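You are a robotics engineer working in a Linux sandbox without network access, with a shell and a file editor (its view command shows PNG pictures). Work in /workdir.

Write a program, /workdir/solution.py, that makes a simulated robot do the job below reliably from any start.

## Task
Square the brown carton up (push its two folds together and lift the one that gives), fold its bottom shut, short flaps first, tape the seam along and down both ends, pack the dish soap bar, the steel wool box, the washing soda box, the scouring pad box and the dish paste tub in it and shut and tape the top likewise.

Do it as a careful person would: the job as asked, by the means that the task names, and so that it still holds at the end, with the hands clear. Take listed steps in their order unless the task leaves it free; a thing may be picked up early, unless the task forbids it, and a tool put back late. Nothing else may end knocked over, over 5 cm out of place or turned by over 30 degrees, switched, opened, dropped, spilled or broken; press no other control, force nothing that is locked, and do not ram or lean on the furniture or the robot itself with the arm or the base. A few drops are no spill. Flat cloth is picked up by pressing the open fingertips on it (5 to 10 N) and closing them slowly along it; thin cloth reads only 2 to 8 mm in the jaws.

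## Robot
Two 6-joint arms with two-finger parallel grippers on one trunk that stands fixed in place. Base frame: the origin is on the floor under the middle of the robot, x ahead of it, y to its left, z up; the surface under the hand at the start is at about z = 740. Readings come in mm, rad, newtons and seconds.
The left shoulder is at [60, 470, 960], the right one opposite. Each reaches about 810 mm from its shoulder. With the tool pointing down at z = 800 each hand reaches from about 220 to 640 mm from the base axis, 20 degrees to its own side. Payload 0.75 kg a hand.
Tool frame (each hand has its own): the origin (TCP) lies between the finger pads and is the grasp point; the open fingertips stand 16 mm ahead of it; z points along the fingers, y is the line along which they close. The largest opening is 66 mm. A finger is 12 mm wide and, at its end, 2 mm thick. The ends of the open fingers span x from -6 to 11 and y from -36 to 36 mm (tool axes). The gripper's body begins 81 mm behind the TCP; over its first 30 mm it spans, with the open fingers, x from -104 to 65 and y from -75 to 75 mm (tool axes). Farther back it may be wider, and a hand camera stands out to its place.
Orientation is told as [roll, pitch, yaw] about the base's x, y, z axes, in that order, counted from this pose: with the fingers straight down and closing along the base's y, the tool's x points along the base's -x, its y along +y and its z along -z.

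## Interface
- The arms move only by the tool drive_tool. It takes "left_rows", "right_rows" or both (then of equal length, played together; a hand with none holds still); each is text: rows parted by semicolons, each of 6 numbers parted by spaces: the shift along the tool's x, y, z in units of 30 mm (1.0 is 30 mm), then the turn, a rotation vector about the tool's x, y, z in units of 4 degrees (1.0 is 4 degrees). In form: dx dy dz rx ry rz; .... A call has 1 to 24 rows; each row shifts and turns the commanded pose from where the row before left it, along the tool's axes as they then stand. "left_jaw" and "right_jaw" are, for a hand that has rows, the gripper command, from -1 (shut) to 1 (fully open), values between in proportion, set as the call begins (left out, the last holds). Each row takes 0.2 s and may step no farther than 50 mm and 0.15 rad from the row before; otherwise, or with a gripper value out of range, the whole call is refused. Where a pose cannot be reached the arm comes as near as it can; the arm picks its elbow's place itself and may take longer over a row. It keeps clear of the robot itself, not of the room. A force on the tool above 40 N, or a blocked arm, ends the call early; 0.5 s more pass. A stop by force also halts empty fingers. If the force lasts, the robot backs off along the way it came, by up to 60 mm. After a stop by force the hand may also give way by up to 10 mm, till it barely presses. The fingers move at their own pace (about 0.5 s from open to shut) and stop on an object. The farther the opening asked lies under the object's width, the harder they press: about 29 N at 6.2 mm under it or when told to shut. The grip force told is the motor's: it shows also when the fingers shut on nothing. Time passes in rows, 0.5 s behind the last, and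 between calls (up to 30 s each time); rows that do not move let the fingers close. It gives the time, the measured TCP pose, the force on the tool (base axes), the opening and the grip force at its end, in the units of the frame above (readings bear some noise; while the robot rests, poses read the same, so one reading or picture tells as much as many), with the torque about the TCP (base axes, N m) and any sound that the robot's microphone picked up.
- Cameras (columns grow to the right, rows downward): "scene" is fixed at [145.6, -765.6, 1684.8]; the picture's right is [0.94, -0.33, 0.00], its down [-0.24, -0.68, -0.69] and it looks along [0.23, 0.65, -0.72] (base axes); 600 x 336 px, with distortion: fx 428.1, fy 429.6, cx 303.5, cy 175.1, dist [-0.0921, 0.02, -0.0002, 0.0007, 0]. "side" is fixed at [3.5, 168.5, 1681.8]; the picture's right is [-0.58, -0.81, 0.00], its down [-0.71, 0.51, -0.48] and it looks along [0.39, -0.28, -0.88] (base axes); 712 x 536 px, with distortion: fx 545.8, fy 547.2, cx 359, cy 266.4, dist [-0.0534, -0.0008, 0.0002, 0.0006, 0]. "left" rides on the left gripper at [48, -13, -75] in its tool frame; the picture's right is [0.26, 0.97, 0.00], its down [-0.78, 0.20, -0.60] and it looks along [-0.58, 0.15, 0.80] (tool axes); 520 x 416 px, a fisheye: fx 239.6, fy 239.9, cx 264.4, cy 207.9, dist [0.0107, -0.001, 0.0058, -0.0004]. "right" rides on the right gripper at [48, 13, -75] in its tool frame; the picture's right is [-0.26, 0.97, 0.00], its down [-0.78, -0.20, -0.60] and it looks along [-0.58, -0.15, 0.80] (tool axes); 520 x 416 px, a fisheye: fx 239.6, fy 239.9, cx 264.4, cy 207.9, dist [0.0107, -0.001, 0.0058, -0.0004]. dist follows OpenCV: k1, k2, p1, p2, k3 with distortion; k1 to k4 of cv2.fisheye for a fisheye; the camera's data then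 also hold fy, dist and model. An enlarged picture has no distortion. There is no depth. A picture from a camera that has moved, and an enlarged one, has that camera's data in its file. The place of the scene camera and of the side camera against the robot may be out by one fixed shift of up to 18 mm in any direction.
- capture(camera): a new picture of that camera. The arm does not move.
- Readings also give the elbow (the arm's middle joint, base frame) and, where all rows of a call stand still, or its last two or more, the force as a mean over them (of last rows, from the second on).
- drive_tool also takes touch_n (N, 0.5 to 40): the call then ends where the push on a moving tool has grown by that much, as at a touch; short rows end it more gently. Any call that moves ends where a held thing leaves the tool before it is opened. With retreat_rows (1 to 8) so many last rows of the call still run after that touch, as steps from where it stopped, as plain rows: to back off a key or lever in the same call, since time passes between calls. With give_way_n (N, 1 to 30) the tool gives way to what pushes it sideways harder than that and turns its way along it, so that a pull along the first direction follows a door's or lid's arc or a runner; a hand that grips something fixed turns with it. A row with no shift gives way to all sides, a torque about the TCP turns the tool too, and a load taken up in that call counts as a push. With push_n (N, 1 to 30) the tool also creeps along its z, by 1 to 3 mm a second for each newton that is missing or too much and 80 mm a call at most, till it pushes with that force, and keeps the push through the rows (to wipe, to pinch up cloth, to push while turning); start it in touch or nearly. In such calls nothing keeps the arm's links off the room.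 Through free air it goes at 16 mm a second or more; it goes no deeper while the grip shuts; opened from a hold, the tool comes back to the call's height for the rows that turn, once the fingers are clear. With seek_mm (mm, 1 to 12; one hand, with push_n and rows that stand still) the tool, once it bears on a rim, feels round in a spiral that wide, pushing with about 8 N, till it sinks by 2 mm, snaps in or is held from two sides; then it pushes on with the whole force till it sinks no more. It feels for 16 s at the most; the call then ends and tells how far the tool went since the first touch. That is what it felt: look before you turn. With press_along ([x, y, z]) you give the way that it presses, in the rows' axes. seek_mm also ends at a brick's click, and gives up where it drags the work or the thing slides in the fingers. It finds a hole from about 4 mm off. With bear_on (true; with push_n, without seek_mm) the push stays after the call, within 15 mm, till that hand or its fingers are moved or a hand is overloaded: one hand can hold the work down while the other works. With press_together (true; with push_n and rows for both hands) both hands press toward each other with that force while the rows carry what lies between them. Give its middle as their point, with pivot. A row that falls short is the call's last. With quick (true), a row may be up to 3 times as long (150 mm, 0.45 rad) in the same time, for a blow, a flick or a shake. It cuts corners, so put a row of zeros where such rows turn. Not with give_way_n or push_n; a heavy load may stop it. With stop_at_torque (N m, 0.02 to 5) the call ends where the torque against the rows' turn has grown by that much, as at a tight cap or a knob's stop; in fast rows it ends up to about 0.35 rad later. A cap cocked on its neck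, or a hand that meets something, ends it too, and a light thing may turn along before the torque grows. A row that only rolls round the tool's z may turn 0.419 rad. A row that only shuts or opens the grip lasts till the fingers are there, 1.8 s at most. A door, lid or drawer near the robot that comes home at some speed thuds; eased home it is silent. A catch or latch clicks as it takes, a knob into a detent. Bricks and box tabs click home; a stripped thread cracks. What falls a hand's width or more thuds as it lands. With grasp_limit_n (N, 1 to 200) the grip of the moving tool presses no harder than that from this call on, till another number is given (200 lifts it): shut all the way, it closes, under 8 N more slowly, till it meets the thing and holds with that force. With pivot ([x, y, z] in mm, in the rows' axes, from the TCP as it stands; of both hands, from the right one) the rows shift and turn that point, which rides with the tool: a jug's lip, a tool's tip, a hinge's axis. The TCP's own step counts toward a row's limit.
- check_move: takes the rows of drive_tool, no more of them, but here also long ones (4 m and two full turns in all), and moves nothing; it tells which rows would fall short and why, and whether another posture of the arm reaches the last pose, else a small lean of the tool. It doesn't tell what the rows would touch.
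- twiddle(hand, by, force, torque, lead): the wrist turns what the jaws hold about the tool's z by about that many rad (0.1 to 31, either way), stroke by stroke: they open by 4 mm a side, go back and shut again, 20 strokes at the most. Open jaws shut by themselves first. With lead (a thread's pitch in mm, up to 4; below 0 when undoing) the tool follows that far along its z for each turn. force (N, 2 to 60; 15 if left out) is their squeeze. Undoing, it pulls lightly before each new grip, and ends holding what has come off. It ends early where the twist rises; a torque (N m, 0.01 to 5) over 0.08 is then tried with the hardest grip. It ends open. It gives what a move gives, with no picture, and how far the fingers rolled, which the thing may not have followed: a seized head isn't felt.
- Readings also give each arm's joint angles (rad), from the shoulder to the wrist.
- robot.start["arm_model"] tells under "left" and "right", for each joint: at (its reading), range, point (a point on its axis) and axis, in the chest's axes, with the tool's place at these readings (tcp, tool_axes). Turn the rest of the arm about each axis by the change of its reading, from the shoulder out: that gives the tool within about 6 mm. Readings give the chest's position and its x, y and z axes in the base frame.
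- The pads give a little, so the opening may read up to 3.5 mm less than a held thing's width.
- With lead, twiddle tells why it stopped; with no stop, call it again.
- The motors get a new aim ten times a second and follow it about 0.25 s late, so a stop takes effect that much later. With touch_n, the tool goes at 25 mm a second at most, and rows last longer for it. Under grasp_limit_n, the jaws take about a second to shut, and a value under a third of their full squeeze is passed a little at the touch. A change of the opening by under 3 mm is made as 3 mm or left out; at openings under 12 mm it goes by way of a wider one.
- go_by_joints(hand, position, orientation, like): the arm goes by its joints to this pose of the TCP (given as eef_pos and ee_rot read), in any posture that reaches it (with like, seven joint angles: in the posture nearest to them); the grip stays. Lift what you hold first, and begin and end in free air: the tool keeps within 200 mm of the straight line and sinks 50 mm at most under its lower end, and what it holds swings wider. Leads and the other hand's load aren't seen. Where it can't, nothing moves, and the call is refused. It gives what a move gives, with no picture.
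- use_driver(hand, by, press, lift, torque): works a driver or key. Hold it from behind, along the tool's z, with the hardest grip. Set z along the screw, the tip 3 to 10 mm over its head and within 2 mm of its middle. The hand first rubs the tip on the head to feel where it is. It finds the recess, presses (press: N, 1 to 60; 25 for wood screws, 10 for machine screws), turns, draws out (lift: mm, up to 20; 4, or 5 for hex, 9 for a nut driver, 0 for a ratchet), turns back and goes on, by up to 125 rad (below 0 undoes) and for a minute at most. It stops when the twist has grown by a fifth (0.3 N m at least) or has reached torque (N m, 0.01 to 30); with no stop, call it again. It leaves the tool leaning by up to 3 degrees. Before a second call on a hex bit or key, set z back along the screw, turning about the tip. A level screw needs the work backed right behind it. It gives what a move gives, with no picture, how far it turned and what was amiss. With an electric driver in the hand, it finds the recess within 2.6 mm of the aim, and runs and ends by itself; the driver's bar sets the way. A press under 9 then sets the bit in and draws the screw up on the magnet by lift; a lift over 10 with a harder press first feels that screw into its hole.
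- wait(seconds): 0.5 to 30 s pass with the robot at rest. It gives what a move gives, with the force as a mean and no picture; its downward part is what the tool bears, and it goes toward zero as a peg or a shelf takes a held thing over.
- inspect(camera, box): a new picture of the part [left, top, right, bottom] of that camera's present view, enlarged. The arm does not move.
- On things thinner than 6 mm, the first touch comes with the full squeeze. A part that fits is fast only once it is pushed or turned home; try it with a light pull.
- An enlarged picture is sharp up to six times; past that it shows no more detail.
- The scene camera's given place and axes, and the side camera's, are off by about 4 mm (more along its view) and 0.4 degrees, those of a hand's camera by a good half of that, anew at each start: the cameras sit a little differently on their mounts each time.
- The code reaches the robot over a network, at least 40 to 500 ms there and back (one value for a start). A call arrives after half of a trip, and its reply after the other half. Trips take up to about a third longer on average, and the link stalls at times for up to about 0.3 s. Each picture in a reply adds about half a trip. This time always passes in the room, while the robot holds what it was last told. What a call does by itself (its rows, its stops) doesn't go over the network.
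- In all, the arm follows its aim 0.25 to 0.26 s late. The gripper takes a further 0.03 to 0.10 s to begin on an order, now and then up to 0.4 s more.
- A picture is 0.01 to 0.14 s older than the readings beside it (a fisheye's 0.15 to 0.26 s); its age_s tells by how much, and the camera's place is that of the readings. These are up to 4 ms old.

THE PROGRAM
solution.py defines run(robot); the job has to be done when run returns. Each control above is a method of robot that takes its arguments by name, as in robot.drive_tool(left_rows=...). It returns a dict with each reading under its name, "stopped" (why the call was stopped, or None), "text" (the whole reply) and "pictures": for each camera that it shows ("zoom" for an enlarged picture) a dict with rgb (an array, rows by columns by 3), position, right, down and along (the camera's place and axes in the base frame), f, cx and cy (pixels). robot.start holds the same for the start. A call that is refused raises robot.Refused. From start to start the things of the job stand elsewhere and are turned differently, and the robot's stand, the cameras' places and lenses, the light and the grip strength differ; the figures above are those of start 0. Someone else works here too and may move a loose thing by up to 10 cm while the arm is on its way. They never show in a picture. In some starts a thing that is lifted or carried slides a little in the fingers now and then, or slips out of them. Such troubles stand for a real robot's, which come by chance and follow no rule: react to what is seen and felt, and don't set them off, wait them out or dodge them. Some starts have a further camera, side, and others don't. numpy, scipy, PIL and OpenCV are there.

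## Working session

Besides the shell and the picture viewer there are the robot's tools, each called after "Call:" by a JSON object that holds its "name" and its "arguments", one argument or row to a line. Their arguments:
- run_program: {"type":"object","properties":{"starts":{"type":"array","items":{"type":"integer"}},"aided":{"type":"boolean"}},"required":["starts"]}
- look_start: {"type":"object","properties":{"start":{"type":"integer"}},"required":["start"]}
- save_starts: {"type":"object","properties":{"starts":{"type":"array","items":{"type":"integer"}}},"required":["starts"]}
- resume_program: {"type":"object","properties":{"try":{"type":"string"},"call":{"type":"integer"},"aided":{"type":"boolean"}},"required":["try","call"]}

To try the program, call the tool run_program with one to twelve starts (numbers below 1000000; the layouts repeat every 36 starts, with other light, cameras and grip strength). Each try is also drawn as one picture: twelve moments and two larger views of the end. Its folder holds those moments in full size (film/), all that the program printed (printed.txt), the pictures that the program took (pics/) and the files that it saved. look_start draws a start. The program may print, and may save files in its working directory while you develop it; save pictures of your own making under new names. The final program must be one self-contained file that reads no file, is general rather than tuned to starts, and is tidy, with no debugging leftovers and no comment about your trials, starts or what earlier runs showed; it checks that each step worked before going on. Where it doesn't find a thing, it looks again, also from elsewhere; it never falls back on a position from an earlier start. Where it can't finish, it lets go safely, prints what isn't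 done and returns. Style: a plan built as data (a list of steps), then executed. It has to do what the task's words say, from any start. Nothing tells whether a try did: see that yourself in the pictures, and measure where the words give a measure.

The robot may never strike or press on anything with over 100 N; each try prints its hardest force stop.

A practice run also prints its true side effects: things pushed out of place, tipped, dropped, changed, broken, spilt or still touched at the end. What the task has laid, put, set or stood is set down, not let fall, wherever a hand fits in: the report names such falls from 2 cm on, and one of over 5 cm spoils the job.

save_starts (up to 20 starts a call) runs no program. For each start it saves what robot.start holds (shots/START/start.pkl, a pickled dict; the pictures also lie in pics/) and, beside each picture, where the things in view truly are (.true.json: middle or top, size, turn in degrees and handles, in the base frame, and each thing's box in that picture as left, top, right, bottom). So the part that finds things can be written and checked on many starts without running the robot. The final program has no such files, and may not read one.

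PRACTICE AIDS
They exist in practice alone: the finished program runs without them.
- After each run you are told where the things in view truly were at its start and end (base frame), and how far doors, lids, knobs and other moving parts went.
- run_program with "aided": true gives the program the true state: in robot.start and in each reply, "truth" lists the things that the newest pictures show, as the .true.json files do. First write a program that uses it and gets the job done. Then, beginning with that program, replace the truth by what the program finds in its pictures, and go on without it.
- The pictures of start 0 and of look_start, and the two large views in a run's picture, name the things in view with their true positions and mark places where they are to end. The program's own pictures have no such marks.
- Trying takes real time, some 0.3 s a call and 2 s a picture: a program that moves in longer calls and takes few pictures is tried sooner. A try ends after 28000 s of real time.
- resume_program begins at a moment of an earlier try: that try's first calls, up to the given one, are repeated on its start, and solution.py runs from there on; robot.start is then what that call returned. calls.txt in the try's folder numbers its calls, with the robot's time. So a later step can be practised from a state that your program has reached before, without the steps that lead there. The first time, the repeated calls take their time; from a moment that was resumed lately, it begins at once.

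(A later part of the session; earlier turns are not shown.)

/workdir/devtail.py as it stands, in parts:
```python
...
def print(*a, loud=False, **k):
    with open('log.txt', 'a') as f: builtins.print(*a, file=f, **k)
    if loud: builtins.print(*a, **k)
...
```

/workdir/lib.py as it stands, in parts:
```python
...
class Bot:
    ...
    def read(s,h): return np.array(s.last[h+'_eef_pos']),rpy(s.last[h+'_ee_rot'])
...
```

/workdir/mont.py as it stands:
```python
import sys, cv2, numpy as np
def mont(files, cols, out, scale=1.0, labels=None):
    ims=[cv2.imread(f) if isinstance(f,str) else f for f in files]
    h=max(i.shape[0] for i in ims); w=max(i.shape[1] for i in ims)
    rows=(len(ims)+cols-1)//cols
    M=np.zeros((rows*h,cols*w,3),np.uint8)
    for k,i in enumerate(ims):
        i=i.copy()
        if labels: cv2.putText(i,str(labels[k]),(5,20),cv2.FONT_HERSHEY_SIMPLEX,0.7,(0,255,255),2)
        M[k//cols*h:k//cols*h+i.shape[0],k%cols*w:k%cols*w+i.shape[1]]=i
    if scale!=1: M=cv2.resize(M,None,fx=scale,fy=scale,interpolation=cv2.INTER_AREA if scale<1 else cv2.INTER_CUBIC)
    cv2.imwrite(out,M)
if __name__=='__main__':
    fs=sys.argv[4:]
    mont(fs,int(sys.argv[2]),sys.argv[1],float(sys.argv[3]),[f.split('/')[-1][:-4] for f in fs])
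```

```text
truly, at the end (base frame, mm): brown carton middle [396.0, 65.0, 792.0], turned -44.0 degrees; dish soap bar middle [322.0, 61.0, 762.0], turned 43.0 degrees; brown carton inside top [346.0, 13.0, 748.0], turned -44.0 degrees; steel wool box middle [416.0, -26.0, 805.0], turned -132.0 degrees; washing soda box middle [374.0, 29.0, 761.0], turned -130.0 degrees; scouring pad box middle [406.0, -22.0, 766.0], turned 45.0 degrees; dish paste tub middle [369.0, 30.0, 798.0], turned -153.0 degrees; brown carton right top flap middle [395.0, -36.0, 839.0], turned to 90.0 degrees (shut 90.0, open 0.0); brown carton back top flap middle [326.0, -17.0, 843.0], turned to 90.2 degrees (shut 90.0, open 0.0); brown carton left top flap middle [302.0, 58.0, 839.0], turned to 90.0 degrees (shut 90.0, open 0.0); brown carton back wall middle [301.0, -42.0, 792.0], turned to 92.7 degrees (shut 90.0, open 0.0); brown carton right wall middle [422.0, -60.0, 792.0], turned to 87.3 degrees (shut 90.0, open 0.0); brown carton front top flap middle [372.0, 39.0, 843.0], turned to 90.3 degrees (shut 90.0, open 0.0); folded blue t-shirt middle [461.0, -324.0, 770.0], turned -89.0 degrees; brown carton left wall middle [276.0, 82.0, 792.0], turned to 87.3 degrees (shut 90.0, open 0.0); folded cream t-shirt middle [467.0, -319.0, 750.0], turned -91.0 degrees
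truly, parts that move: brown carton right bottom flap turns from 90 (shut) to 0 (open) degrees: -0 at the start, -0 to 147.3 on the way, 89.7 at the end; brown carton right wall turns from 90 (shut) to 0 (open) degrees: 2 at the start, 2 to 135 on the way, 87.3 at the end; brown carton back bottom flap turns from 90 (shut) to 0 (open) degrees: 0 at the start, -10.8 to 90.4 on the way, 90 at the end; brown carton back wall turns from 90 (shut) to 0 (open) degrees: 178 at the start, 45 to 178 on the way, 92.7 at the end; brown carton left bottom flap turns from 90 (shut) to 0 (open) degrees: 0 at the start, 0 to 147.3 on the way, 89.7 at the end; brown carton right top flap turns from 90 (shut) to 0 (open) degrees: -0 at the start, -0 to 104.1 on the way, 90 at the end; brown carton front bottom flap turns from 90 (shut) to 0 (open) degrees: 0 at the start, -1.5 to 90.5 on the way, 90 at the end; brown carton left wall turns from 90 (shut) to 0 (open) degrees: 2 at the start, 2 to 135 on the way, 87.3 at the end
The carton is packed and taped.

start 3209: the program ran to its end; ended at 1370 s after 740 calls; force stops 0; side effects: none; picture: runs/081_start3209/film.png
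truly, at the start (base frame, mm): brown carton middle [447.0, 58.0, 742.0], turned -92.0 degrees; dish soap bar middle [378.0, -247.0, 755.0], turned -82.0 degrees; brown carton inside top [402.0, 59.0, 813.0], turned -92.0 degrees; steel wool box middle [464.0, -244.0, 760.0], turned -96.0 degrees; washing soda box middle [545.0, -248.0, 758.0], turned -97.0 degrees; scouring pad box middle [633.0, -245.0, 759.0], turned -101.0 degrees; dish paste tub middle [723.0, -293.0, 759.0], turned -69.0 degrees; brown carton left bottom flap middle [365.0, 91.0, 748.0], turned to 0.0 degrees (shut 90.0, open 0.0); brown carton front bottom flap middle [360.0, 61.0, 742.0], turned to 0.0 degrees (shut 90.0, open 0.0); brown carton left wall middle [447.0, 88.0, 748.0], turned to 2.0 degrees (shut 90.0, open 0.0); brown carton back bottom flap middle [356.0, -79.0, 751.0], turned to 0.0 degrees (shut 90.0, open 0.0); brown carton back wall middle [442.0, -82.0, 751.0], turned to 178.0 degrees (shut 90.0, open 0.0); brown carton right bottom flap middle [359.0, -109.0, 744.0], turned to -0.0 degrees (shut 90.0, open 0.0); brown carton left top flap middle [530.0, 86.0, 748.0], turned to 0.0 degrees (shut 90.0, open 0.0); brown carton front top flap middle [533.0, 56.0, 742.0], turned to 0.0 degrees (shut 90.0, open 0.0); brown carton right wall middle [442.0, -112.0, 744.0], turned to 2.0 degrees (shut 90.0, open 0.0)
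truly, at the end (base frame, mm): brown carton middle [419.0, 78.0, 792.0], turned -44.0 degrees; dish soap bar middle [349.0, 76.0, 762.0], turned -136.0 degrees; brown carton inside top [369.0, 26.0, 748.0], turned -44.0 degrees; steel wool box middle [436.0, -14.0, 805.0], turned -132.0 degrees; washing soda box middle [390.0, 45.0, 761.0], turned -135.0 degrees; scouring pad box middle [427.0, -9.0, 766.0], turned -137.0 degrees; dish paste tub middle [390.0, 43.0, 798.0], turned -38.0 degrees; brown carton back top flap middle [348.0, -4.0, 843.0], turned to 90.1 degrees (shut 90.0, open 0.0); brown carton right top flap middle [418.0, -23.0, 839.0], turned to 90.0 degrees (shut 90.0, open 0.0); brown carton left top flap middle [325.0, 72.0, 839.0], turned to 90.0 degrees (shut 90.0, open 0.0); brown carton back wall middle [324.0, -29.0, 792.0], turned to 92.7 degrees (shut 90.0, open 0.0); brown carton front top flap middle [394.0, 52.0, 843.0], turned to 90.3 degrees (shut 90.0, open 0.0); brown carton right wall middle [444.0, -47.0, 792.0], turned to 87.3 degrees (shut 90.0, open 0.0); brown carton left wall middle [299.0, 95.0, 792.0], turned to 87.3 degrees (shut 90.0, open 0.0); brown carton right bottom flap middle [418.0, -23.0, 745.0], turned to 89.7 degrees (shut 90.0, open 0.0); brown carton back bottom flap middle [348.0, -4.0, 742.0], turned to 90.0 degrees (shut 90.0, open 0.0)
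truly, parts that move: brown carton left bottom flap turns from 90 (shut) to 0 (open) degrees: 0 at the start, 0 to 146.8 on the way, 89.7 at the end; brown carton front bottom flap turns from 90 (shut) to 0 (open) degrees: 0 at the start, -0.6 to 90.4 on the way, 90 at the end; brown carton left wall turns from 90 (shut) to 0 (open) degrees: 2 at the start, 2 to 135 on the way, 87.3 at the end; brown carton back bottom flap turns from 90 (shut) to 0 (open) degrees: 0 at the start, -10.7 to 90.4 on the way, 90 at the end; brown carton back wall turns from 90 (shut) to 0 (open) degrees: 178 at the start, 45 to 178 on the way, 92.7 at the end; brown carton right bottom flap turns from 90 (shut) to 0 (open) degrees: -0 at the start, -0 to 147.6 on the way, 89.7 at the end; brown carton left top flap turns from 90 (shut) to 0 (open) degrees: 0 at the start, -0.2 to 146.9 on the way, 90 at the end; brown carton front top flap turns from 90 (shut) to 0 (open) degrees: 0 at the start, -1.5 to 90.4 on the way, 90.3 at the end
Could not take the tape gun for the top: a move was stopped: stopped in row 15 (right hand): the held thing left the tool; the commanded pose is now the measured one
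Could not take the tape gun for the top: a move was stopped: stopped in row 13 (right hand): the held thing left the tool; the commanded pose is now the measured one
The carton is packed and taped.

start 3253: the program ran to its end; ended at 1281 s after 636 calls; force stops 0; side effects: none; picture: runs/081_start3253/film.png
truly, at the start (base frame, mm): brown carton middle [473.0, 154.0, 742.0], turned -86.0 degrees; dish soap bar middle [339.0, -129.0, 755.0], turned -63.0 degrees; brown carton inside top [428.0, 151.0, 813.0], turned -86.0 degrees; steel wool box middle [432.0, -148.0, 760.0], turned -88.0 degrees; washing soda box middle [502.0, -155.0, 758.0], turned 86.0 degrees; scouring pad box middle [579.0, -131.0, 759.0], turned 84.0 degrees; dish paste tub middle [671.0, -181.0, 759.0], turned 50.0 degrees; brown carton left bottom flap middle [388.0, 178.0, 748.0], turned to 0.0 degrees (shut 90.0, open 0.0); brown carton front bottom flap middle [386.0, 148.0, 742.0], turned to 0.0 degrees (shut 90.0, open 0.0); brown carton left wall middle [470.0, 184.0, 748.0], turned to 2.0 degrees (shut 90.0, open 0.0); brown carton back bottom flap middle [397.0, 8.0, 751.0], turned to 0.0 degrees (shut 90.0, open 0.0); brown carton back wall middle [483.0, 15.0, 751.0], turned to 178.0 degrees (shut 90.0, open 0.0); brown carton left top flap middle [553.0, 190.0, 748.0], turned to 0.0 degrees (shut 90.0, open 0.0); brown carton front top flap middle [559.0, 161.0, 742.0], turned to 0.0 degrees (shut 90.0, open 0.0); brown carton back top flap middle [569.0, 21.0, 751.0], turned to 0.0 degrees (shut 90.0, open 0.0); purple t-shirt middle [537.0, -555.0, 762.0], its own corners (two of the hem, then the upper outer ends) [[504.0, -575.0, 746.0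], [485.0, -564.0, 742.0], [557.0, -608.0, 743.0], [466.0, -507.0, 741.0]], the middle of its top edge [580.0, -538.0, 744.0], 25% lying open
truly, at the end (base frame, mm): brown carton middle [395.0, 63.0, 792.0], turned -45.0 degrees; dish soap bar middle [324.0, 57.0, 762.0], turned -138.0 degrees; steel wool box middle [412.0, -30.0, 805.0], turned -132.0 degrees; washing soda box middle [369.0, 26.0, 761.0], turned 44.0 degrees; scouring pad box middle [403.0, -28.0, 766.0], turned 47.0 degrees; dish paste tub middle [371.0, 26.0, 798.0], turned 71.0 degrees; brown carton right top flap middle [393.0, -38.0, 839.0], turned to 90.0 degrees (shut 90.0, open 0.0); brown carton back top flap middle [324.0, -18.0, 843.0], turned to 90.1 degrees (shut 90.0, open 0.0); brown carton left top flap middle [301.0, 57.0, 839.0], turned to 90.0 degrees (shut 90.0, open 0.0); brown carton back wall middle [299.0, -43.0, 792.0], turned to 92.7 degrees (shut 90.0, open 0.0); brown carton front top flap middle [370.0, 38.0, 843.0], turned to 90.3 degrees (shut 90.0, open 0.0); brown carton right wall middle [419.0, -62.0, 792.0], turned to 87.3 degrees (shut 90.0, open 0.0); brown carton left wall middle [274.0, 81.0, 792.0], turned to 87.3 degrees (shut 90.0, open 0.0); folded blue t-shirt middle [461.0, -324.0, 770.0], turned -89.0 degrees; folded cream t-shirt middle [467.0, -319.0, 750.0], turned -91.0 degrees; brown carton back bottom flap middle [324.0, -18.0, 742.0], turned to 90.0 degrees (shut 90.0, open 0.0)
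truly, parts that move: brown carton left bottom flap turns from 90 (shut) to 0 (open) degrees: 0 at the start, 0 to 146.9 on the way, 89.7 at the end; brown carton front bottom flap turns from 90 (shut) to 0 (open) degrees: 0 at the start, -1.5 to 90.4 on the way, 90 at the end; brown carton left wall turns from 90 (shut) to 0 (open) degrees: 2 at the start, 2 to 135 on the way, 87.3 at the end; brown carton back bottom flap turns from 90 (shut) to 0 (open) degrees: 0 at the start, -6.1 to 90.4 on the way, 90 at the end; brown carton back wall turns from 90 (shut) to 0 (open) degrees: 178 at the start, 45 to 178 on the way, 92.7 at the end; brown carton left top flap turns from 90 (shut) to 0 (open) degrees: 0 at the start, 0 to 147.2 on the way, 90 at the end; brown carton front top flap turns from 90 (shut) to 0 (open) degrees: 0 at the start, -0.7 to 90.4 on the way, 90.3 at the end; brown carton back top flap turns from 90 (shut) to 0 (open) degrees: 0 at the start, 0 to 90.4 on the way, 90.1 at the end
The carton is packed and taped.

start 3310: the program ran to its end; ended at 1312 s after 642 calls; force stops 1, the hardest at 40 N; side effects: none; picture: runs/081_start3310/film.png
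truly, at the start (base frame, mm): dish soap bar middle [321.0, -143.0, 755.0], turned 108.0 degrees; brown carton inside top [398.0, 188.0, 813.0], turned -111.0 degrees; steel wool box middle [417.0, -126.0, 760.0], turned -2.0 degrees; washing soda box middle [506.0, -118.0, 758.0], turned -101.0 degrees; scouring pad box middle [588.0, -123.0, 759.0], turned -86.0 degrees; dish paste tub middle [712.0, -247.0, 759.0], turned -12.0 degrees; brown carton back bottom flap middle [310.0, 72.0, 751.0], turned to 0.0 degrees (shut 90.0, open 0.0); brown carton front bottom flap middle [360.0, 203.0, 742.0], turned to 0.0 degrees (shut 90.0, open 0.0); brown carton back wall middle [390.0, 42.0, 751.0], turned to 178.0 degrees (shut 90.0, open 0.0); brown carton left bottom flap middle [374.0, 230.0, 748.0], turned to 0.0 degrees (shut 90.0, open 0.0); purple t-shirt middle [537.0, -555.0, 762.0], its own corners (two of the hem, then the upper outer ends) [[504.0, -575.0, 746.0], [485.0, -564.0, 742.0], [557.0, -608.0, 743.0], [466.0, -507.0, 741.0]], the middle of its top edge [580.0, -538.0, 744.0], 25% lying open; brown carton left wall middle [451.0, 200.0, 748.0], turned to 2.0 degrees (shut 90.0, open 0.0); brown carton back top flap middle [471.0, 11.0, 751.0], turned to 0.0 degrees (shut 90.0, open 0.0); brown carton front top flap middle [521.0, 141.0, 742.0], turned to 0.0 degrees (shut 90.0, open 0.0); brown carton left top flap middle [528.0, 171.0, 748.0], turned to 0.0 degrees (shut 90.0, open 0.0)
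truly, at the end (base frame, mm): brown carton middle [391.0, 65.0, 792.0], turned -45.0 degrees; dish soap bar middle [315.0, 63.0, 762.0], turned 41.0 degrees; steel wool box middle [408.0, -27.0, 805.0], turned 48.0 degrees; washing soda box middle [365.0, 34.0, 761.0], turned -134.0 degrees; scouring pad box middle [398.0, -22.0, 766.0], turned -132.0 degrees; dish paste tub middle [364.0, 30.0, 798.0], turned 15.0 degrees; brown carton right top flap middle [388.0, -35.0, 839.0], turned to 90.0 degrees (shut 90.0, open 0.0); brown carton back top flap middle [319.0, -15.0, 843.0], turned to 90.2 degrees (shut 90.0, open 0.0); brown carton left top flap middle [297.0, 60.0, 839.0], turned to 90.0 degrees (shut 90.0, open 0.0); brown carton front top flap middle [366.0, 40.0, 843.0], turned to 90.3 degrees (shut 90.0, open 0.0); brown carton right wall middle [414.0, -60.0, 792.0], turned to 87.3 degrees (shut 90.0, open 0.0); brown carton back wall middle [294.0, -41.0, 792.0], turned to 92.7 degrees (shut 90.0, open 0.0); brown carton left wall middle [270.0, 84.0, 792.0], turned to 87.3 degrees (shut 90.0, open 0.0); folded blue t-shirt middle [461.0, -324.0, 770.0], turned -89.0 degrees; folded cream t-shirt middle [467.0, -319.0, 750.0], turned -91.0 degrees; brown carton back bottom flap middle [319.0, -15.0, 742.0], turned to 90.0 degrees (shut 90.0, open 0.0)
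truly, parts that move: brown carton back bottom flap turns from 90 (shut) to 0 (open) degrees: 0 at the start, -10 to 90.4 on the way, 90 at the end; brown carton front bottom flap turns from 90 (shut) to 0 (open) degrees: 0 at the start, -1.5 to 90.4 on the way, 90 at the end; brown carton back wall turns from 90 (shut) to 0 (open) degrees: 178 at the start, 45 to 178 on the way, 92.7 at the end; brown carton left bottom flap turns from 90 (shut) to 0 (open) degrees: 0 at the start, 0 to 146.9 on the way, 89.7 at the end; brown carton left wall turns from 90 (shut) to 0 (open) degrees: 2 at the start, 2 to 135 on the way, 87.3 at the end; brown carton back top flap turns from 90 (shut) to 0 (open) degrees: 0 at the start, -0.5 to 90.6 on the way, 90.2 at the end; brown carton front top flap turns from 90 (shut) to 0 (open) degrees: 0 at the start, -1.6 to 90.4 on the way, 90.3 at the end; brown carton left top flap turns from 90 (shut) to 0 (open) degrees: 0 at the start, 0 to 147.3 on the way, 90 at the end
Could not square the carton up: a move was stopped: stopped in row 6 (right hand): the force on the tool passed its limit at 40 N (the readings are from after the stop); the commanded pose is now the measured one
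The carton is packed and taped.

start 3338: the program ran to its end; ended at 1064 s after 523 calls; force stops 0; side effects: none; picture: runs/081_start3338/film.png
truly, at the start (base frame, mm): brown carton middle [391.0, 120.0, 742.0], turned -90.0 degrees; dish soap bar middle [294.0, -205.0, 755.0], turned -88.0 degrees; brown carton inside top [346.0, 120.0, 813.0], turned -90.0 degrees; steel wool box middle [375.0, -205.0, 760.0], turned -92.0 degrees; washing soda box middle [456.0, -205.0, 758.0], turned -89.0 degrees; scouring pad box middle [537.0, -205.0, 759.0], turned -91.0 degrees; dish paste tub middle [656.0, -283.0, 759.0], turned -178.0 degrees; brown carton left bottom flap middle [309.0, 150.0, 748.0], turned to 0.0 degrees (shut 90.0, open 0.0); brown carton front bottom flap middle [305.0, 120.0, 742.0], turned to 0.0 degrees (shut 90.0, open 0.0); brown carton left wall middle [391.0, 150.0, 748.0], turned to 2.0 degrees (shut 90.0, open 0.0); brown carton back bottom flap middle [305.0, -20.0, 751.0], turned to 0.0 degrees (shut 90.0, open 0.0); brown carton back wall middle [391.0, -20.0, 751.0], turned to 178.0 degrees (shut 90.0, open 0.0); brown carton right bottom flap middle [309.0, -50.0, 744.0], turned to -0.0 degrees (shut 90.0, open 0.0); brown carton left top flap middle [473.0, 150.0, 748.0], turned to 0.0 degrees (shut 90.0, open 0.0); brown carton front top flap middle [477.0, 120.0, 742.0], turned to 0.0 degrees (shut 90.0, open 0.0); brown carton right top flap middle [473.0, -50.0, 744.0], turned to -0.0 degrees (shut 90.0, open 0.0)
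truly, at the end (base frame, mm): brown carton middle [390.0, 63.0, 792.0], turned -44.0 degrees; dish soap bar middle [316.0, 61.0, 762.0], turned -136.0 degrees; brown carton inside top [340.0, 11.0, 748.0], turned -44.0 degrees; steel wool box middle [409.0, -28.0, 805.0], turned -132.0 degrees; washing soda box middle [365.0, 27.0, 761.0], turned -133.0 degrees; scouring pad box middle [398.0, -26.0, 766.0], turned -132.0 degrees; dish paste tub middle [364.0, 29.0, 798.0], turned -149.0 degrees; brown carton right top flap middle [388.0, -38.0, 839.0], turned to 90.0 degrees (shut 90.0, open 0.0); brown carton back top flap middle [319.0, -19.0, 843.0], turned to 90.1 degrees (shut 90.0, open 0.0); brown carton left top flap middle [295.0, 56.0, 839.0], turned to 90.0 degrees (shut 90.0, open 0.0); brown carton front top flap middle [365.0, 37.0, 843.0], turned to 90.3 degrees (shut 90.0, open 0.0); brown carton back wall middle [294.0, -44.0, 792.0], turned to 92.5 degrees (shut 90.0, open 0.0); brown carton right wall middle [415.0, -62.0, 792.0], turned to 87.5 degrees (shut 90.0, open 0.0); brown carton left wall middle [269.0, 80.0, 792.0], turned to 87.5 degrees (shut 90.0, open 0.0); folded blue t-shirt middle [411.0, -374.0, 770.0], turned -89.0 degrees; folded cream t-shirt middle [417.0, -369.0, 750.0], turned -91.0 degrees
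truly, parts that move: brown carton left bottom flap turns from 90 (shut) to 0 (open) degrees: 0 at the start, 0 to 147.2 on the way, 89.7 at the end; brown carton front bottom flap turns from 90 (shut) to 0 (open) degrees: 0 at the start, -1.5 to 90.4 on the way, 90 at the end; brown carton left wall turns from 90 (shut) to 0 (open) degrees: 2 at the start, 2 to 135 on the way, 87.5 at the end; brown carton back bottom flap turns from 90 (shut) to 0 (open) degrees: 0 at the start, -6.2 to 90.4 on the way, 90 at the end; brown carton back wall turns from 90 (shut) to 0 (open) degrees: 178 at the start, 45 to 178 on the way, 92.5 at the end; brown carton right bottom flap turns from 90 (shut) to 0 (open) degrees: -0 at the start, -0 to 147.8 on the way, 89.7 at the end; brown carton left top flap turns from 90 (shut) to 0 (open) degrees: 0 at the start, 0 to 147.6 on the way, 90 at the end; brown carton front top flap turns from 90 (shut) to 0 (open) degrees: 0 at the start, -1 to 90.4 on the way, 90.3 at the end
The carton is packed and taped.

start 3368: the program ran to its end; ended at 1197 s after 561 calls; force stops 0; side effects: none; picture: runs/081_start3368/film.png
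truly, at the start (base frame, mm): brown carton middle [441.0, 70.0, 742.0], turned -90.0 degrees; dish soap bar middle [344.0, -255.0, 755.0], turned -88.0 degrees; brown carton inside top [396.0, 70.0, 813.0], turned -90.0 degrees; steel wool box middle [425.0, -255.0, 760.0], turned -92.0 degrees; washing soda box middle [506.0, -255.0, 758.0], turned -89.0 degrees; scouring pad box middle [587.0, -255.0, 759.0], turned -91.0 degrees; dish paste tub middle [650.0, -343.0, 759.0], turned -104.0 degrees; brown carton left bottom flap middle [359.0, 100.0, 748.0], turned to 0.0 degrees (shut 90.0, open 0.0); brown carton front bottom flap middle [355.0, 70.0, 742.0], turned to 0.0 degrees (shut 90.0, open 0.0); brown carton left wall middle [441.0, 100.0, 748.0], turned to 2.0 degrees (shut 90.0, open 0.0); brown carton back bottom flap middle [355.0, -70.0, 751.0], turned to 0.0 degrees (shut 90.0, open 0.0); brown carton left top flap middle [523.0, 100.0, 748.0], turned to 0.0 degrees (shut 90.0, open 0.0); brown carton right bottom flap middle [359.0, -100.0, 744.0], turned to -0.0 degrees (shut 90.0, open 0.0); brown carton back wall middle [441.0, -70.0, 751.0], turned to 178.0 degrees (shut 90.0, open 0.0); brown carton front top flap middle [527.0, 70.0, 742.0], turned to 0.0 degrees (shut 90.0, open 0.0); brown carton right wall middle [441.0, -100.0, 744.0], turned to 2.0 degrees (shut 90.0, open 0.0)
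truly, at the end (base frame, mm): brown carton middle [390.0, 66.0, 792.0], turned -44.0 degrees; dish soap bar middle [318.0, 60.0, 762.0], turned -135.0 degrees; brown carton inside top [341.0, 14.0, 748.0], turned -44.0 degrees; steel wool box middle [411.0, -24.0, 805.0], turned -131.0 degrees; washing soda box middle [366.0, 33.0, 761.0], turned -131.0 degrees; scouring pad box middle [397.0, -22.0, 766.0], turned -135.0 degrees; dish paste tub middle [367.0, 32.0, 798.0], turned -69.0 degrees; brown carton right top flap middle [389.0, -35.0, 839.0], turned to 90.0 degrees (shut 90.0, open 0.0); brown carton back top flap middle [320.0, -16.0, 843.0], turned to 90.2 degrees (shut 90.0, open 0.0); brown carton left top flap middle [296.0, 59.0, 839.0], turned to 90.0 degrees (shut 90.0, open 0.0); brown carton front top flap middle [366.0, 40.0, 843.0], turned to 90.3 degrees (shut 90.0, open 0.0); brown carton right wall middle [416.0, -59.0, 792.0], turned to 87.4 degrees (shut 90.0, open 0.0); brown carton back wall middle [295.0, -42.0, 792.0], turned to 92.6 degrees (shut 90.0, open 0.0); brown carton left wall middle [269.0, 83.0, 792.0], turned to 87.4 degrees (shut 90.0, open 0.0); brown carton back bottom flap middle [320.0, -16.0, 742.0], turned to 90.0 degrees (shut 90.0, open 0.0); brown carton left bottom flap middle [296.0, 59.0, 745.0], turned to 89.7 degrees (shut 90.0, open 0.0)
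truly, parts that move: brown carton left bottom flap turns from 90 (shut) to 0 (open) degrees: 0 at the start, 0 to 147.6 on the way, 89.7 at the end; brown carton front bottom flap turns from 90 (shut) to 0 (open) degrees: 0 at the start, 0 to 90.4 on the way, 90 at the end; brown carton left wall turns from 90 (shut) to 0 (open) degrees: 2 at the start, 2 to 135 on the way, 87.4 at the end; brown carton back bottom flap turns from 90 (shut) to 0 (open) degrees: 0 at the start, -6.1 to 90.4 on the way, 90 at the end; brown carton left top flap turns from 90 (shut) to 0 (open) degrees: 0 at the start, 0 to 147.4 on the way, 90 at the end; brown carton right bottom flap turns from 90 (shut) to 0 (open) degrees: -0 at the start, -0 to 147.6 on the way, 89.7 at the end; brown carton back wall turns from 90 (shut) to 0 (open) degrees: 178 at the start, 45 to 178 on the way, 92.6 at the end; brown carton front top flap turns from 90 (shut) to 0 (open) degrees: 0 at the start, -0.3 to 90.4 on the way, 90.3 at the end
Could not pack the steel wool box on the scouring pads: a move was stopped: stopped in row 7 (right hand): the held thing left the tool; the commanded pose is now the measured one
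Could not pack the steel wool box on the scouring pads: a move was stopped: stopped in row 5 (right hand): the held thing left the tool; the commanded pose is now the measured one
The carton is packed and taped.

start 3387: the program ran to its end; ended at 1230 s after 545 calls; force stops 0; side effects: none; picture: runs/081_start3387/film.png
truly, at the start (base frame, mm): brown carton middle [441.0, 70.0, 742.0], turned -90.0 degrees; dish soap bar middle [347.0, -230.0, 755.0], turned -94.0 degrees; brown carton inside top [396.0, 70.0, 813.0], turned -90.0 degrees; steel wool box middle [425.0, -255.0, 760.0], turned -92.0 degrees; washing soda box middle [506.0, -255.0, 758.0], turned -89.0 degrees; scouring pad box middle [596.0, -247.0, 759.0], turned 72.0 degrees; dish paste tub middle [713.0, -333.0, 759.0], turned 21.0 degrees; folded blue t-shirt middle [461.0, -424.0, 770.0], turned -89.0 degrees; brown carton left bottom flap middle [359.0, 100.0, 748.0], turned to 0.0 degrees (shut 90.0, open 0.0); brown carton front bottom flap middle [355.0, 70.0, 742.0], turned to 0.0 degrees (shut 90.0, open 0.0); folded cream t-shirt middle [467.0, -419.0, 750.0], turned -91.0 degrees; brown carton left wall middle [441.0, 100.0, 748.0], turned to 2.0 degrees (shut 90.0, open 0.0); brown carton back bottom flap middle [355.0, -70.0, 751.0], turned to 0.0 degrees (shut 90.0, open 0.0); brown carton back wall middle [441.0, -70.0, 751.0], turned to 178.0 degrees (shut 90.0, open 0.0); brown carton right bottom flap middle [359.0, -100.0, 744.0], turned to -0.0 degrees (shut 90.0, open 0.0); brown carton left top flap middle [523.0, 100.0, 748.0], turned to 0.0 degrees (shut 90.0, open 0.0)
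truly, at the end (base frame, mm): brown carton middle [396.0, 71.0, 792.0], turned -44.0 degrees; dish soap bar middle [323.0, 69.0, 762.0], turned -135.0 degrees; brown carton inside top [346.0, 19.0, 748.0], turned -44.0 degrees; steel wool box middle [413.0, -23.0, 805.0], turned -132.0 degrees; washing soda box middle [370.0, 34.0, 761.0], turned -134.0 degrees; scouring pad box middle [407.0, -16.0, 766.0], turned 45.0 degrees; dish paste tub middle [368.0, 33.0, 798.0], turned 56.0 degrees; brown carton right top flap middle [395.0, -30.0, 839.0], turned to 90.0 degrees (shut 90.0, open 0.0); brown carton back top flap middle [326.0, -11.0, 843.0], turned to 90.1 degrees (shut 90.0, open 0.0); brown carton left top flap middle [302.0, 64.0, 839.0], turned to 90.0 degrees (shut 90.0, open 0.0); brown carton front top flap middle [372.0, 45.0, 843.0], turned to 90.3 degrees (shut 90.0, open 0.0); brown carton right wall middle [422.0, -54.0, 792.0], turned to 87.5 degrees (shut 90.0, open 0.0); brown carton back wall middle [301.0, -37.0, 792.0], turned to 92.5 degrees (shut 90.0, open 0.0); brown carton left wall middle [275.0, 88.0, 792.0], turned to 87.5 degrees (shut 90.0, open 0.0); brown carton back bottom flap middle [326.0, -11.0, 742.0], turned to 90.0 degrees (shut 90.0, open 0.0); folded blue t-shirt middle [461.0, -424.0, 770.0], turned -89.0 degrees
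truly, parts that move: brown carton left bottom flap turns from 90 (shut) to 0 (open) degrees: 0 at the start, 0 to 147.7 on the way, 89.7 at the end; brown carton front bottom flap turns from 90 (shut) to 0 (open) degrees: 0 at the start, 0 to 90.4 on the way, 90 at the end; brown carton left wall turns from 90 (shut) to 0 (open) degrees: 2 at the start, 2 to 135 on the way, 87.5 at the end; brown carton back bottom flap turns from 90 (shut) to 0 (open) degrees: 0 at the start, -7.6 to 90.4 on the way, 90 at the end; brown carton back wall turns from 90 (shut) to 0 (open) degrees: 178 at the start, 45 to 178 on the way, 92.5 at the end; brown carton right bottom flap turns from 90 (shut) to 0 (open) degrees: -0 at the start, -0 to 147.4 on the way, 89.7 at the end; brown carton left top flap turns from 90 (shut) to 0 (open) degrees: 0 at the start, 0 to 147.1 on the way, 90 at the end; brown carton right wall turns from 90 (shut) to 0 (open) degrees: 2 at the start, 2 to 135 on the way, 87.5 at the end
Could not pack the steel wool box on the scouring pads: a move was stopped: stopped in row 6 (right hand): the held thing left the tool; the commanded pose is now the measured one
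The carton is packed and taped.
```

```bash
cd /workdir && cp solution.py final_081.py && cp -r src src_081 && python3 endview.py 081 && python3 - <<'E'
import glob,cv2,numpy as np
T=[]
for d in sorted(glob.glob('runs/081_start*')):
    fs=sorted(glob.glob(d+'/film/*.png')); a,b=cv2.imread(fs[0]),cv2.imread(fs[-1])
    T.append(cv2.putText(cv2.resize(cv2.addWeighted(a,.5,b,.5,0)[40:360,60:540],(390,260)),d[-4:],(3,14),0,.5,(0,255,255),1))
cv2.imwrite('v/e3.png',np.vstack([np.hstack(T[i:i+4]) for i in (0,4,8)]))
E
```

```text
3013 [316, 619]
3048 [316, 601]
3091 [362, 696]
3096 [310, 585]
3148 [340, 620]
3201 [339, 645]
3209 [308, 765]
3253 [361, 662]
3310 [375, 670]
3338 [270, 558]
3368 [260, 597]
3387 [266, 582]
```

View /workdir/v/e2.png

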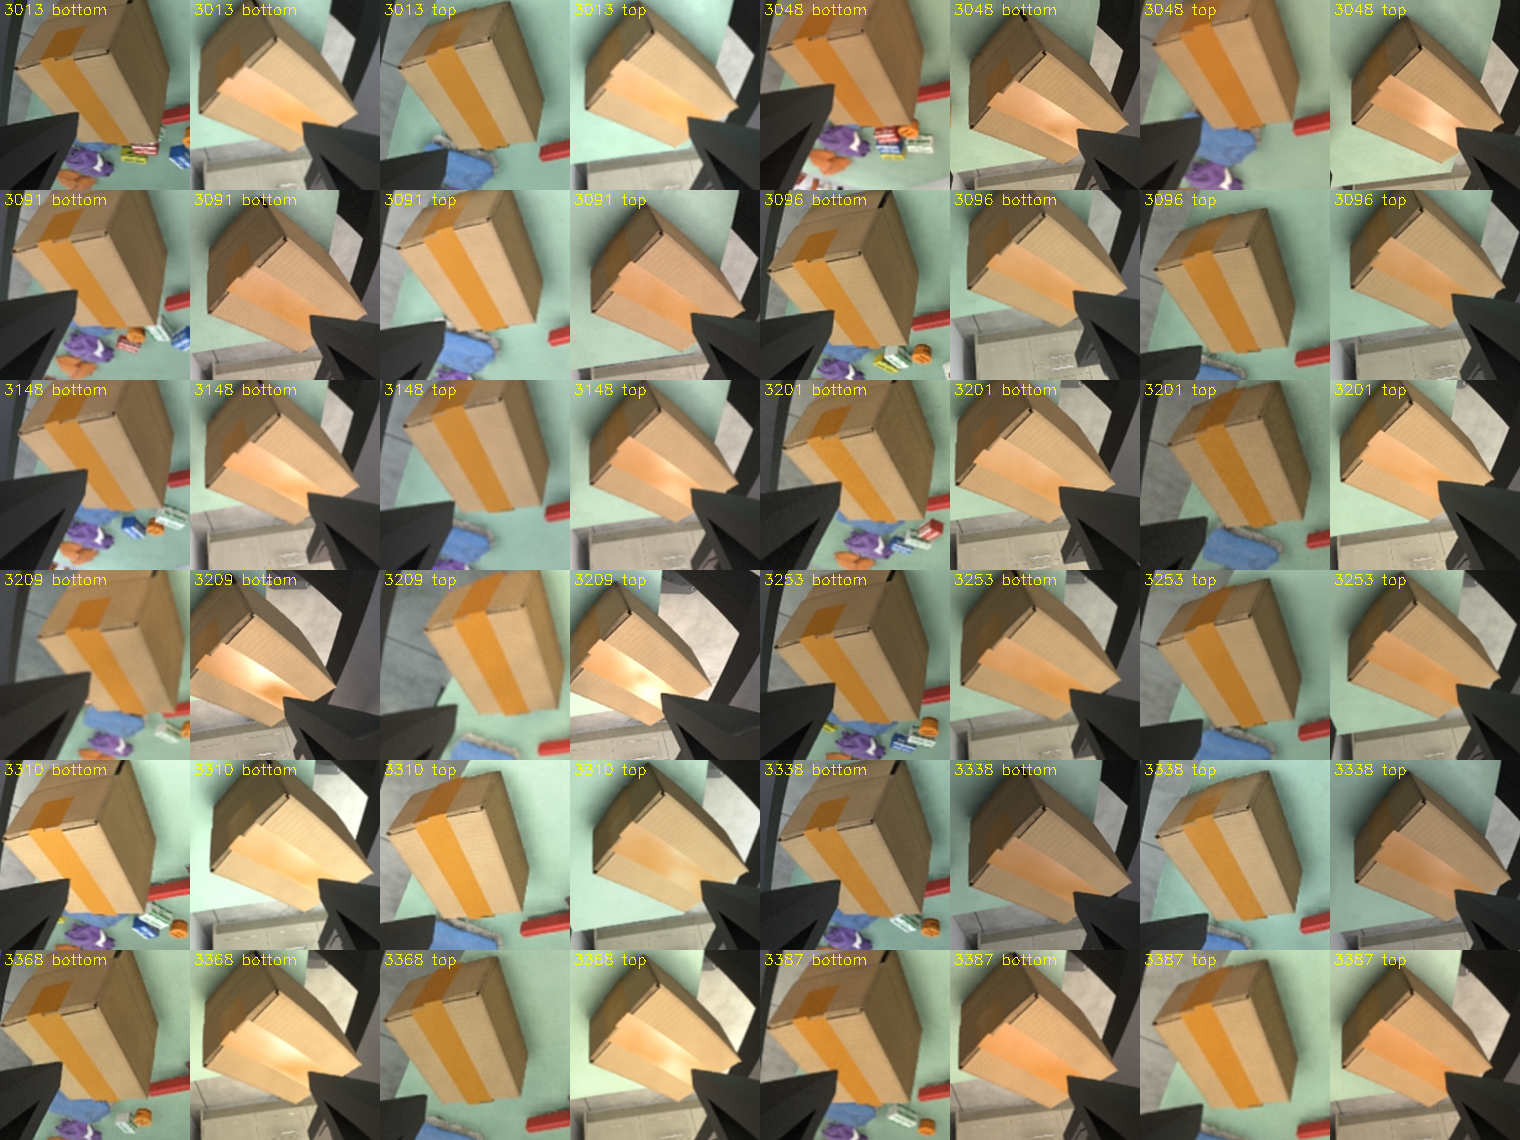

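View /workdir/v/e3.png

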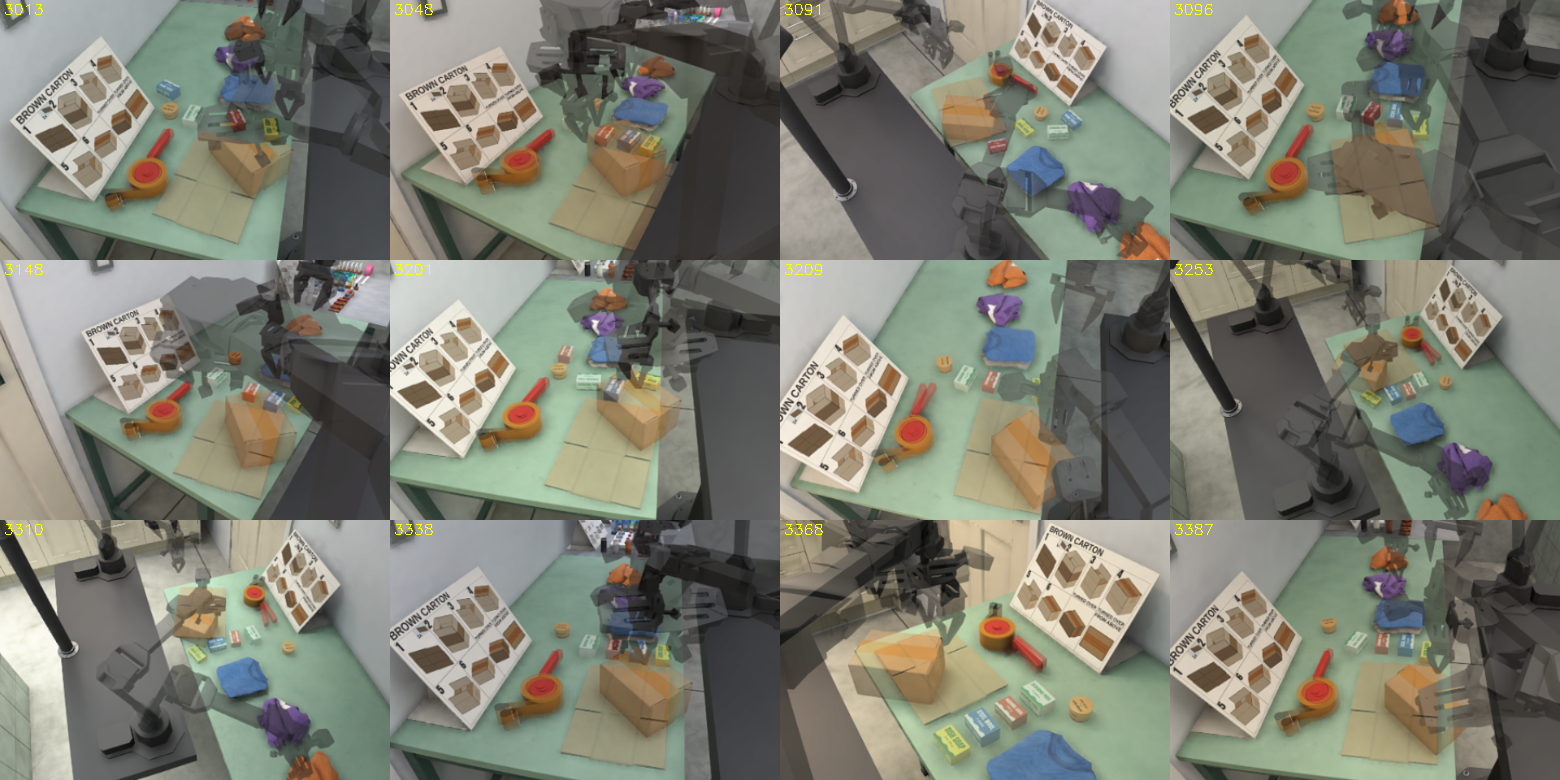

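```bash
cd /workdir && python3 - <<'E'
import glob,json
for run,lo,hi in (('081_start3310',135,215),('080_start2205',95,200)):
    L=[l.split() for l in open(f'runs/{run}/calls.txt')]
    print(run,' '.join((f'C{l[0]}' if l[3]=='capture' else ('W' if l[3]=='wait' else l[3] if l[3]!='drive_tool' else '')+f'{float(l[1])-float(p[1]):.1f}') for p,l in zip(L[lo:hi],L[lo+1:hi+1])))
    P=sorted(glob.glob(f'runs/{run}/pics/*.png'),key=lambda f:int(f.split('/')[-1].split('_')[0])); C=[l for l in L if l[3]=='capture']
    print(len(P),len(C),' '.join(f"{c[0]}={f.split('/')[-1][:-4]}" for c,f in zip(C,P[len(P)-len(C):]) if lo<int(c[0])<hi))
E
grep -v -E "^[0-9]+ [0-9.]+ s (drive_tool|capture|wait)$" runs/081_start3310/calls.txt | head -5
```

```text
081_start3310 4.2 C138 2.5 2.0 C141 1.8 1.1 1.2 2.0 2.5 4.0 3.7 1.1 2.1 2.1 2.1 4.4 C154 C155 4.9 2.0 1.1 2.5 2.3 1.0 2.5 2.7 C164 C165 C166 C167 4.5 2.0 2.3 1.2 2.0 3.0 C174 C175 4.6 3.5 1.0 1.2 1.1 2.0 1.3 2.1 4.0 4.0 4.6 1.0 3.3 4.1 1.6 2.3 2.0 4.3 W12.7 5.1 1.3 5.3 C198 C199 6.2 1.0 1.1 1.7 1.1 1.5 3.3 3.2 1.8 1.5 1.7 2.7 C212 C213 4.5 1.1 1.1
114 110 138=167_right 141=170_right 154=185_left 155=186_right 164=196_left 165=197_right 166=198_left 167=199_right 174=207_left 175=208_right 198=234_left 199=235_right 212=249_left 213=250_right
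080_start2205 1.2 1.1 1.2 2.4 2.0 2.2 3.4 C104 C105 4.7 2.0 2.4 1.2 2.0 3.0 C112 C113 4.6 3.6 1.2 1.2 1.2 2.0 1.4 2.1 4.1 4.0 2.3 2.2 5.4 C127 C128 4.9 3.7 1.2 1.2 1.2 2.0 1.7 2.0 2.5 2.6 2.2 5.4 C141 C142 4.8 3.6 1.1 1.2 1.2 2.0 1.8 2.2 3.5 2.8 2.3 5.4 C155 C156 C157 C158 5.3 1.9 3.5 1.4 2.0 3.0 C165 C166 4.8 3.6 1.2 1.2 1.2 2.0 1.4 2.2 4.1 4.0 4.6 1.2 2.3 5.7 C181 C182 4.6 3.6 1.3 1.1 2.0 1.8 1.8 2.3 4.6 1.2 3.4 4.2 2.1 2.4 2.0 4.4 W12.8 5.2 1.4
110 106 104=127_left 105=128_right 112=136_left 113=137_right 127=154_left 128=155_right 141=170_left 142=171_right 155=185_left 156=186_right 157=187_left 158=189_right 165=196_left 166=197_right 181=214_left 182=215_right
```

```bash
cd /workdir && P=runs/081_start3310/pics; Q=runs/080_start2205/pics; python3 mont.py v/a.png 4 0.75 $P/185_left.png $P/186_right.png $P/196_left.png $P/197_right.png $Q/155_right.png $Q/171_right.png $Q/186_right.png $Q/215_right.png
```

```text
(no output)
```

View /workdir/v/a.png

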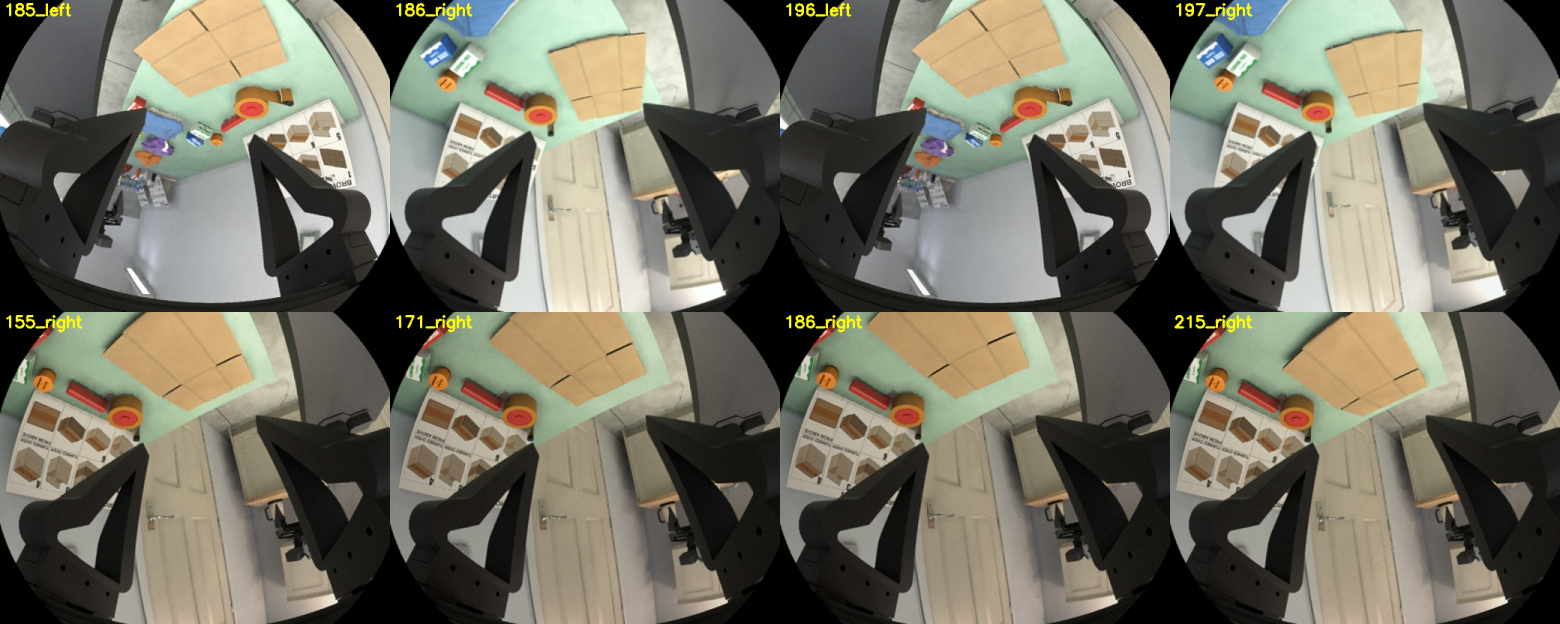

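```bash
cd /workdir; grep -nE "#|\"\"\"" solution.py | grep -iE "start [0-9]|layout|trial|earlier|run [0-9]|tuned|debug|todo|test|practice|truth|sim" ; python3 - <<'E'
s=open('/workdir/solution.py').read()
import re
print('triple blank',len(re.findall(r'\n\n\n\n',s)),'trailing ws',len(re.findall(r' \n',s)))
print(*[l for l in s.split('\n') if l.startswith('# ---')],sep='\n')
E
cat src/f_calibrate.py | head -50
```

```text
triple blank 0 trailing ws 0
# ---------------------------------------------------------------- geometry
# ---------------------------------------------------------------- arms
# ---------------------------------------------------------------- shapes
# ---------------------------------------------------------------- pictures
# ---------------------------------------------------------------- eyes
# ---------------------------------------------------------------- the carton
# ---------------------------------------------------------------- the tape gun
# ---------------------------------------------------------------- the goods
# ---------------------------------------------------------------- the plan


def calibrate(views, arms, things, rough):
    """Find the errors of the arms that make all views agree on the things, each (shape, colours, pose).

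    Gives their poses, and the least share of a thing's edge points that agree.
    """
    def unpack(values):
        for hand, errors in zip(HANDS, values[:34].reshape(2, 17)):
            arms[hand].set_errors(errors)
        for view in views:
            view.locate()
        return [placed(shape, pose) for (shape, _, _), pose in zip(things, values[34:].reshape(-1, 3))]

    def errors(values):
        corners = [corners_of(bodies) for bodies in unpack(values)]
        return np.concatenate([misses(view, corners[k], matches) for view, k, matches, _ in matched])

    def roughly(view, shape, colours, pose):
        pose, score = search([view], shape, colours, pose, 63, (-8, -4, 0, 4, 8), 7)
        return [part[:999 * (score > 0.2)] for part in match(view, placed(shape, pose), colours, 10)[0]]

    poses = np.concatenate([pose for _, _, pose in things])
    values, prior = np.r_[arms["left"].errors, arms["right"].errors, poses], np.r_[np.zeros(34), poses]
    scales = np.r_[np.tile(ARM_ERRORS, 2), np.tile([50, 50, 10], len(things))]
    if rough:
        matched = [(view, k, roughly(view, *thing), 0) for view in views for k, thing in enumerate(things)]
        values = adjust(errors, values, scales, 5, prior)
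    for reach in (10, 5) if rough else (10, 5, 3):
        matched = [(view, k, *match(view, bodies, things[k][1], reach)) for k, bodies in enumerate(unpack(values)) for view in views]
        values = adjust(errors, values, scales, reach / 3, prior)
    tally = np.zeros((len(things), 2))
    corners = [corners_of(bodies) for bodies in unpack(values)]
    for view, k, matches, count in matched:
        tally[k] += (abs(misses(view, corners[k], matches)) < 2.5).sum(), count + 1
    return values[34:].reshape(-1, 3), (tally[:, 0] / tally[:, 1]).min()


def bare_table(views):
    """Which points of the table's map show its bare top in most of the views."""
    shares = np.ma.masked_invalid([view.share("table", MAP) for view in views])
    return np.ma.median(shares, axis=0).filled(0) > 0.5


def blurred(image):
    return cv2.GaussianBlur(image, (0, 0), 0.7)


def label_match(image, good, yaw):
    """How well the good's label, turned so, matches at each place of a top view with pixels of 3 mm."""
```

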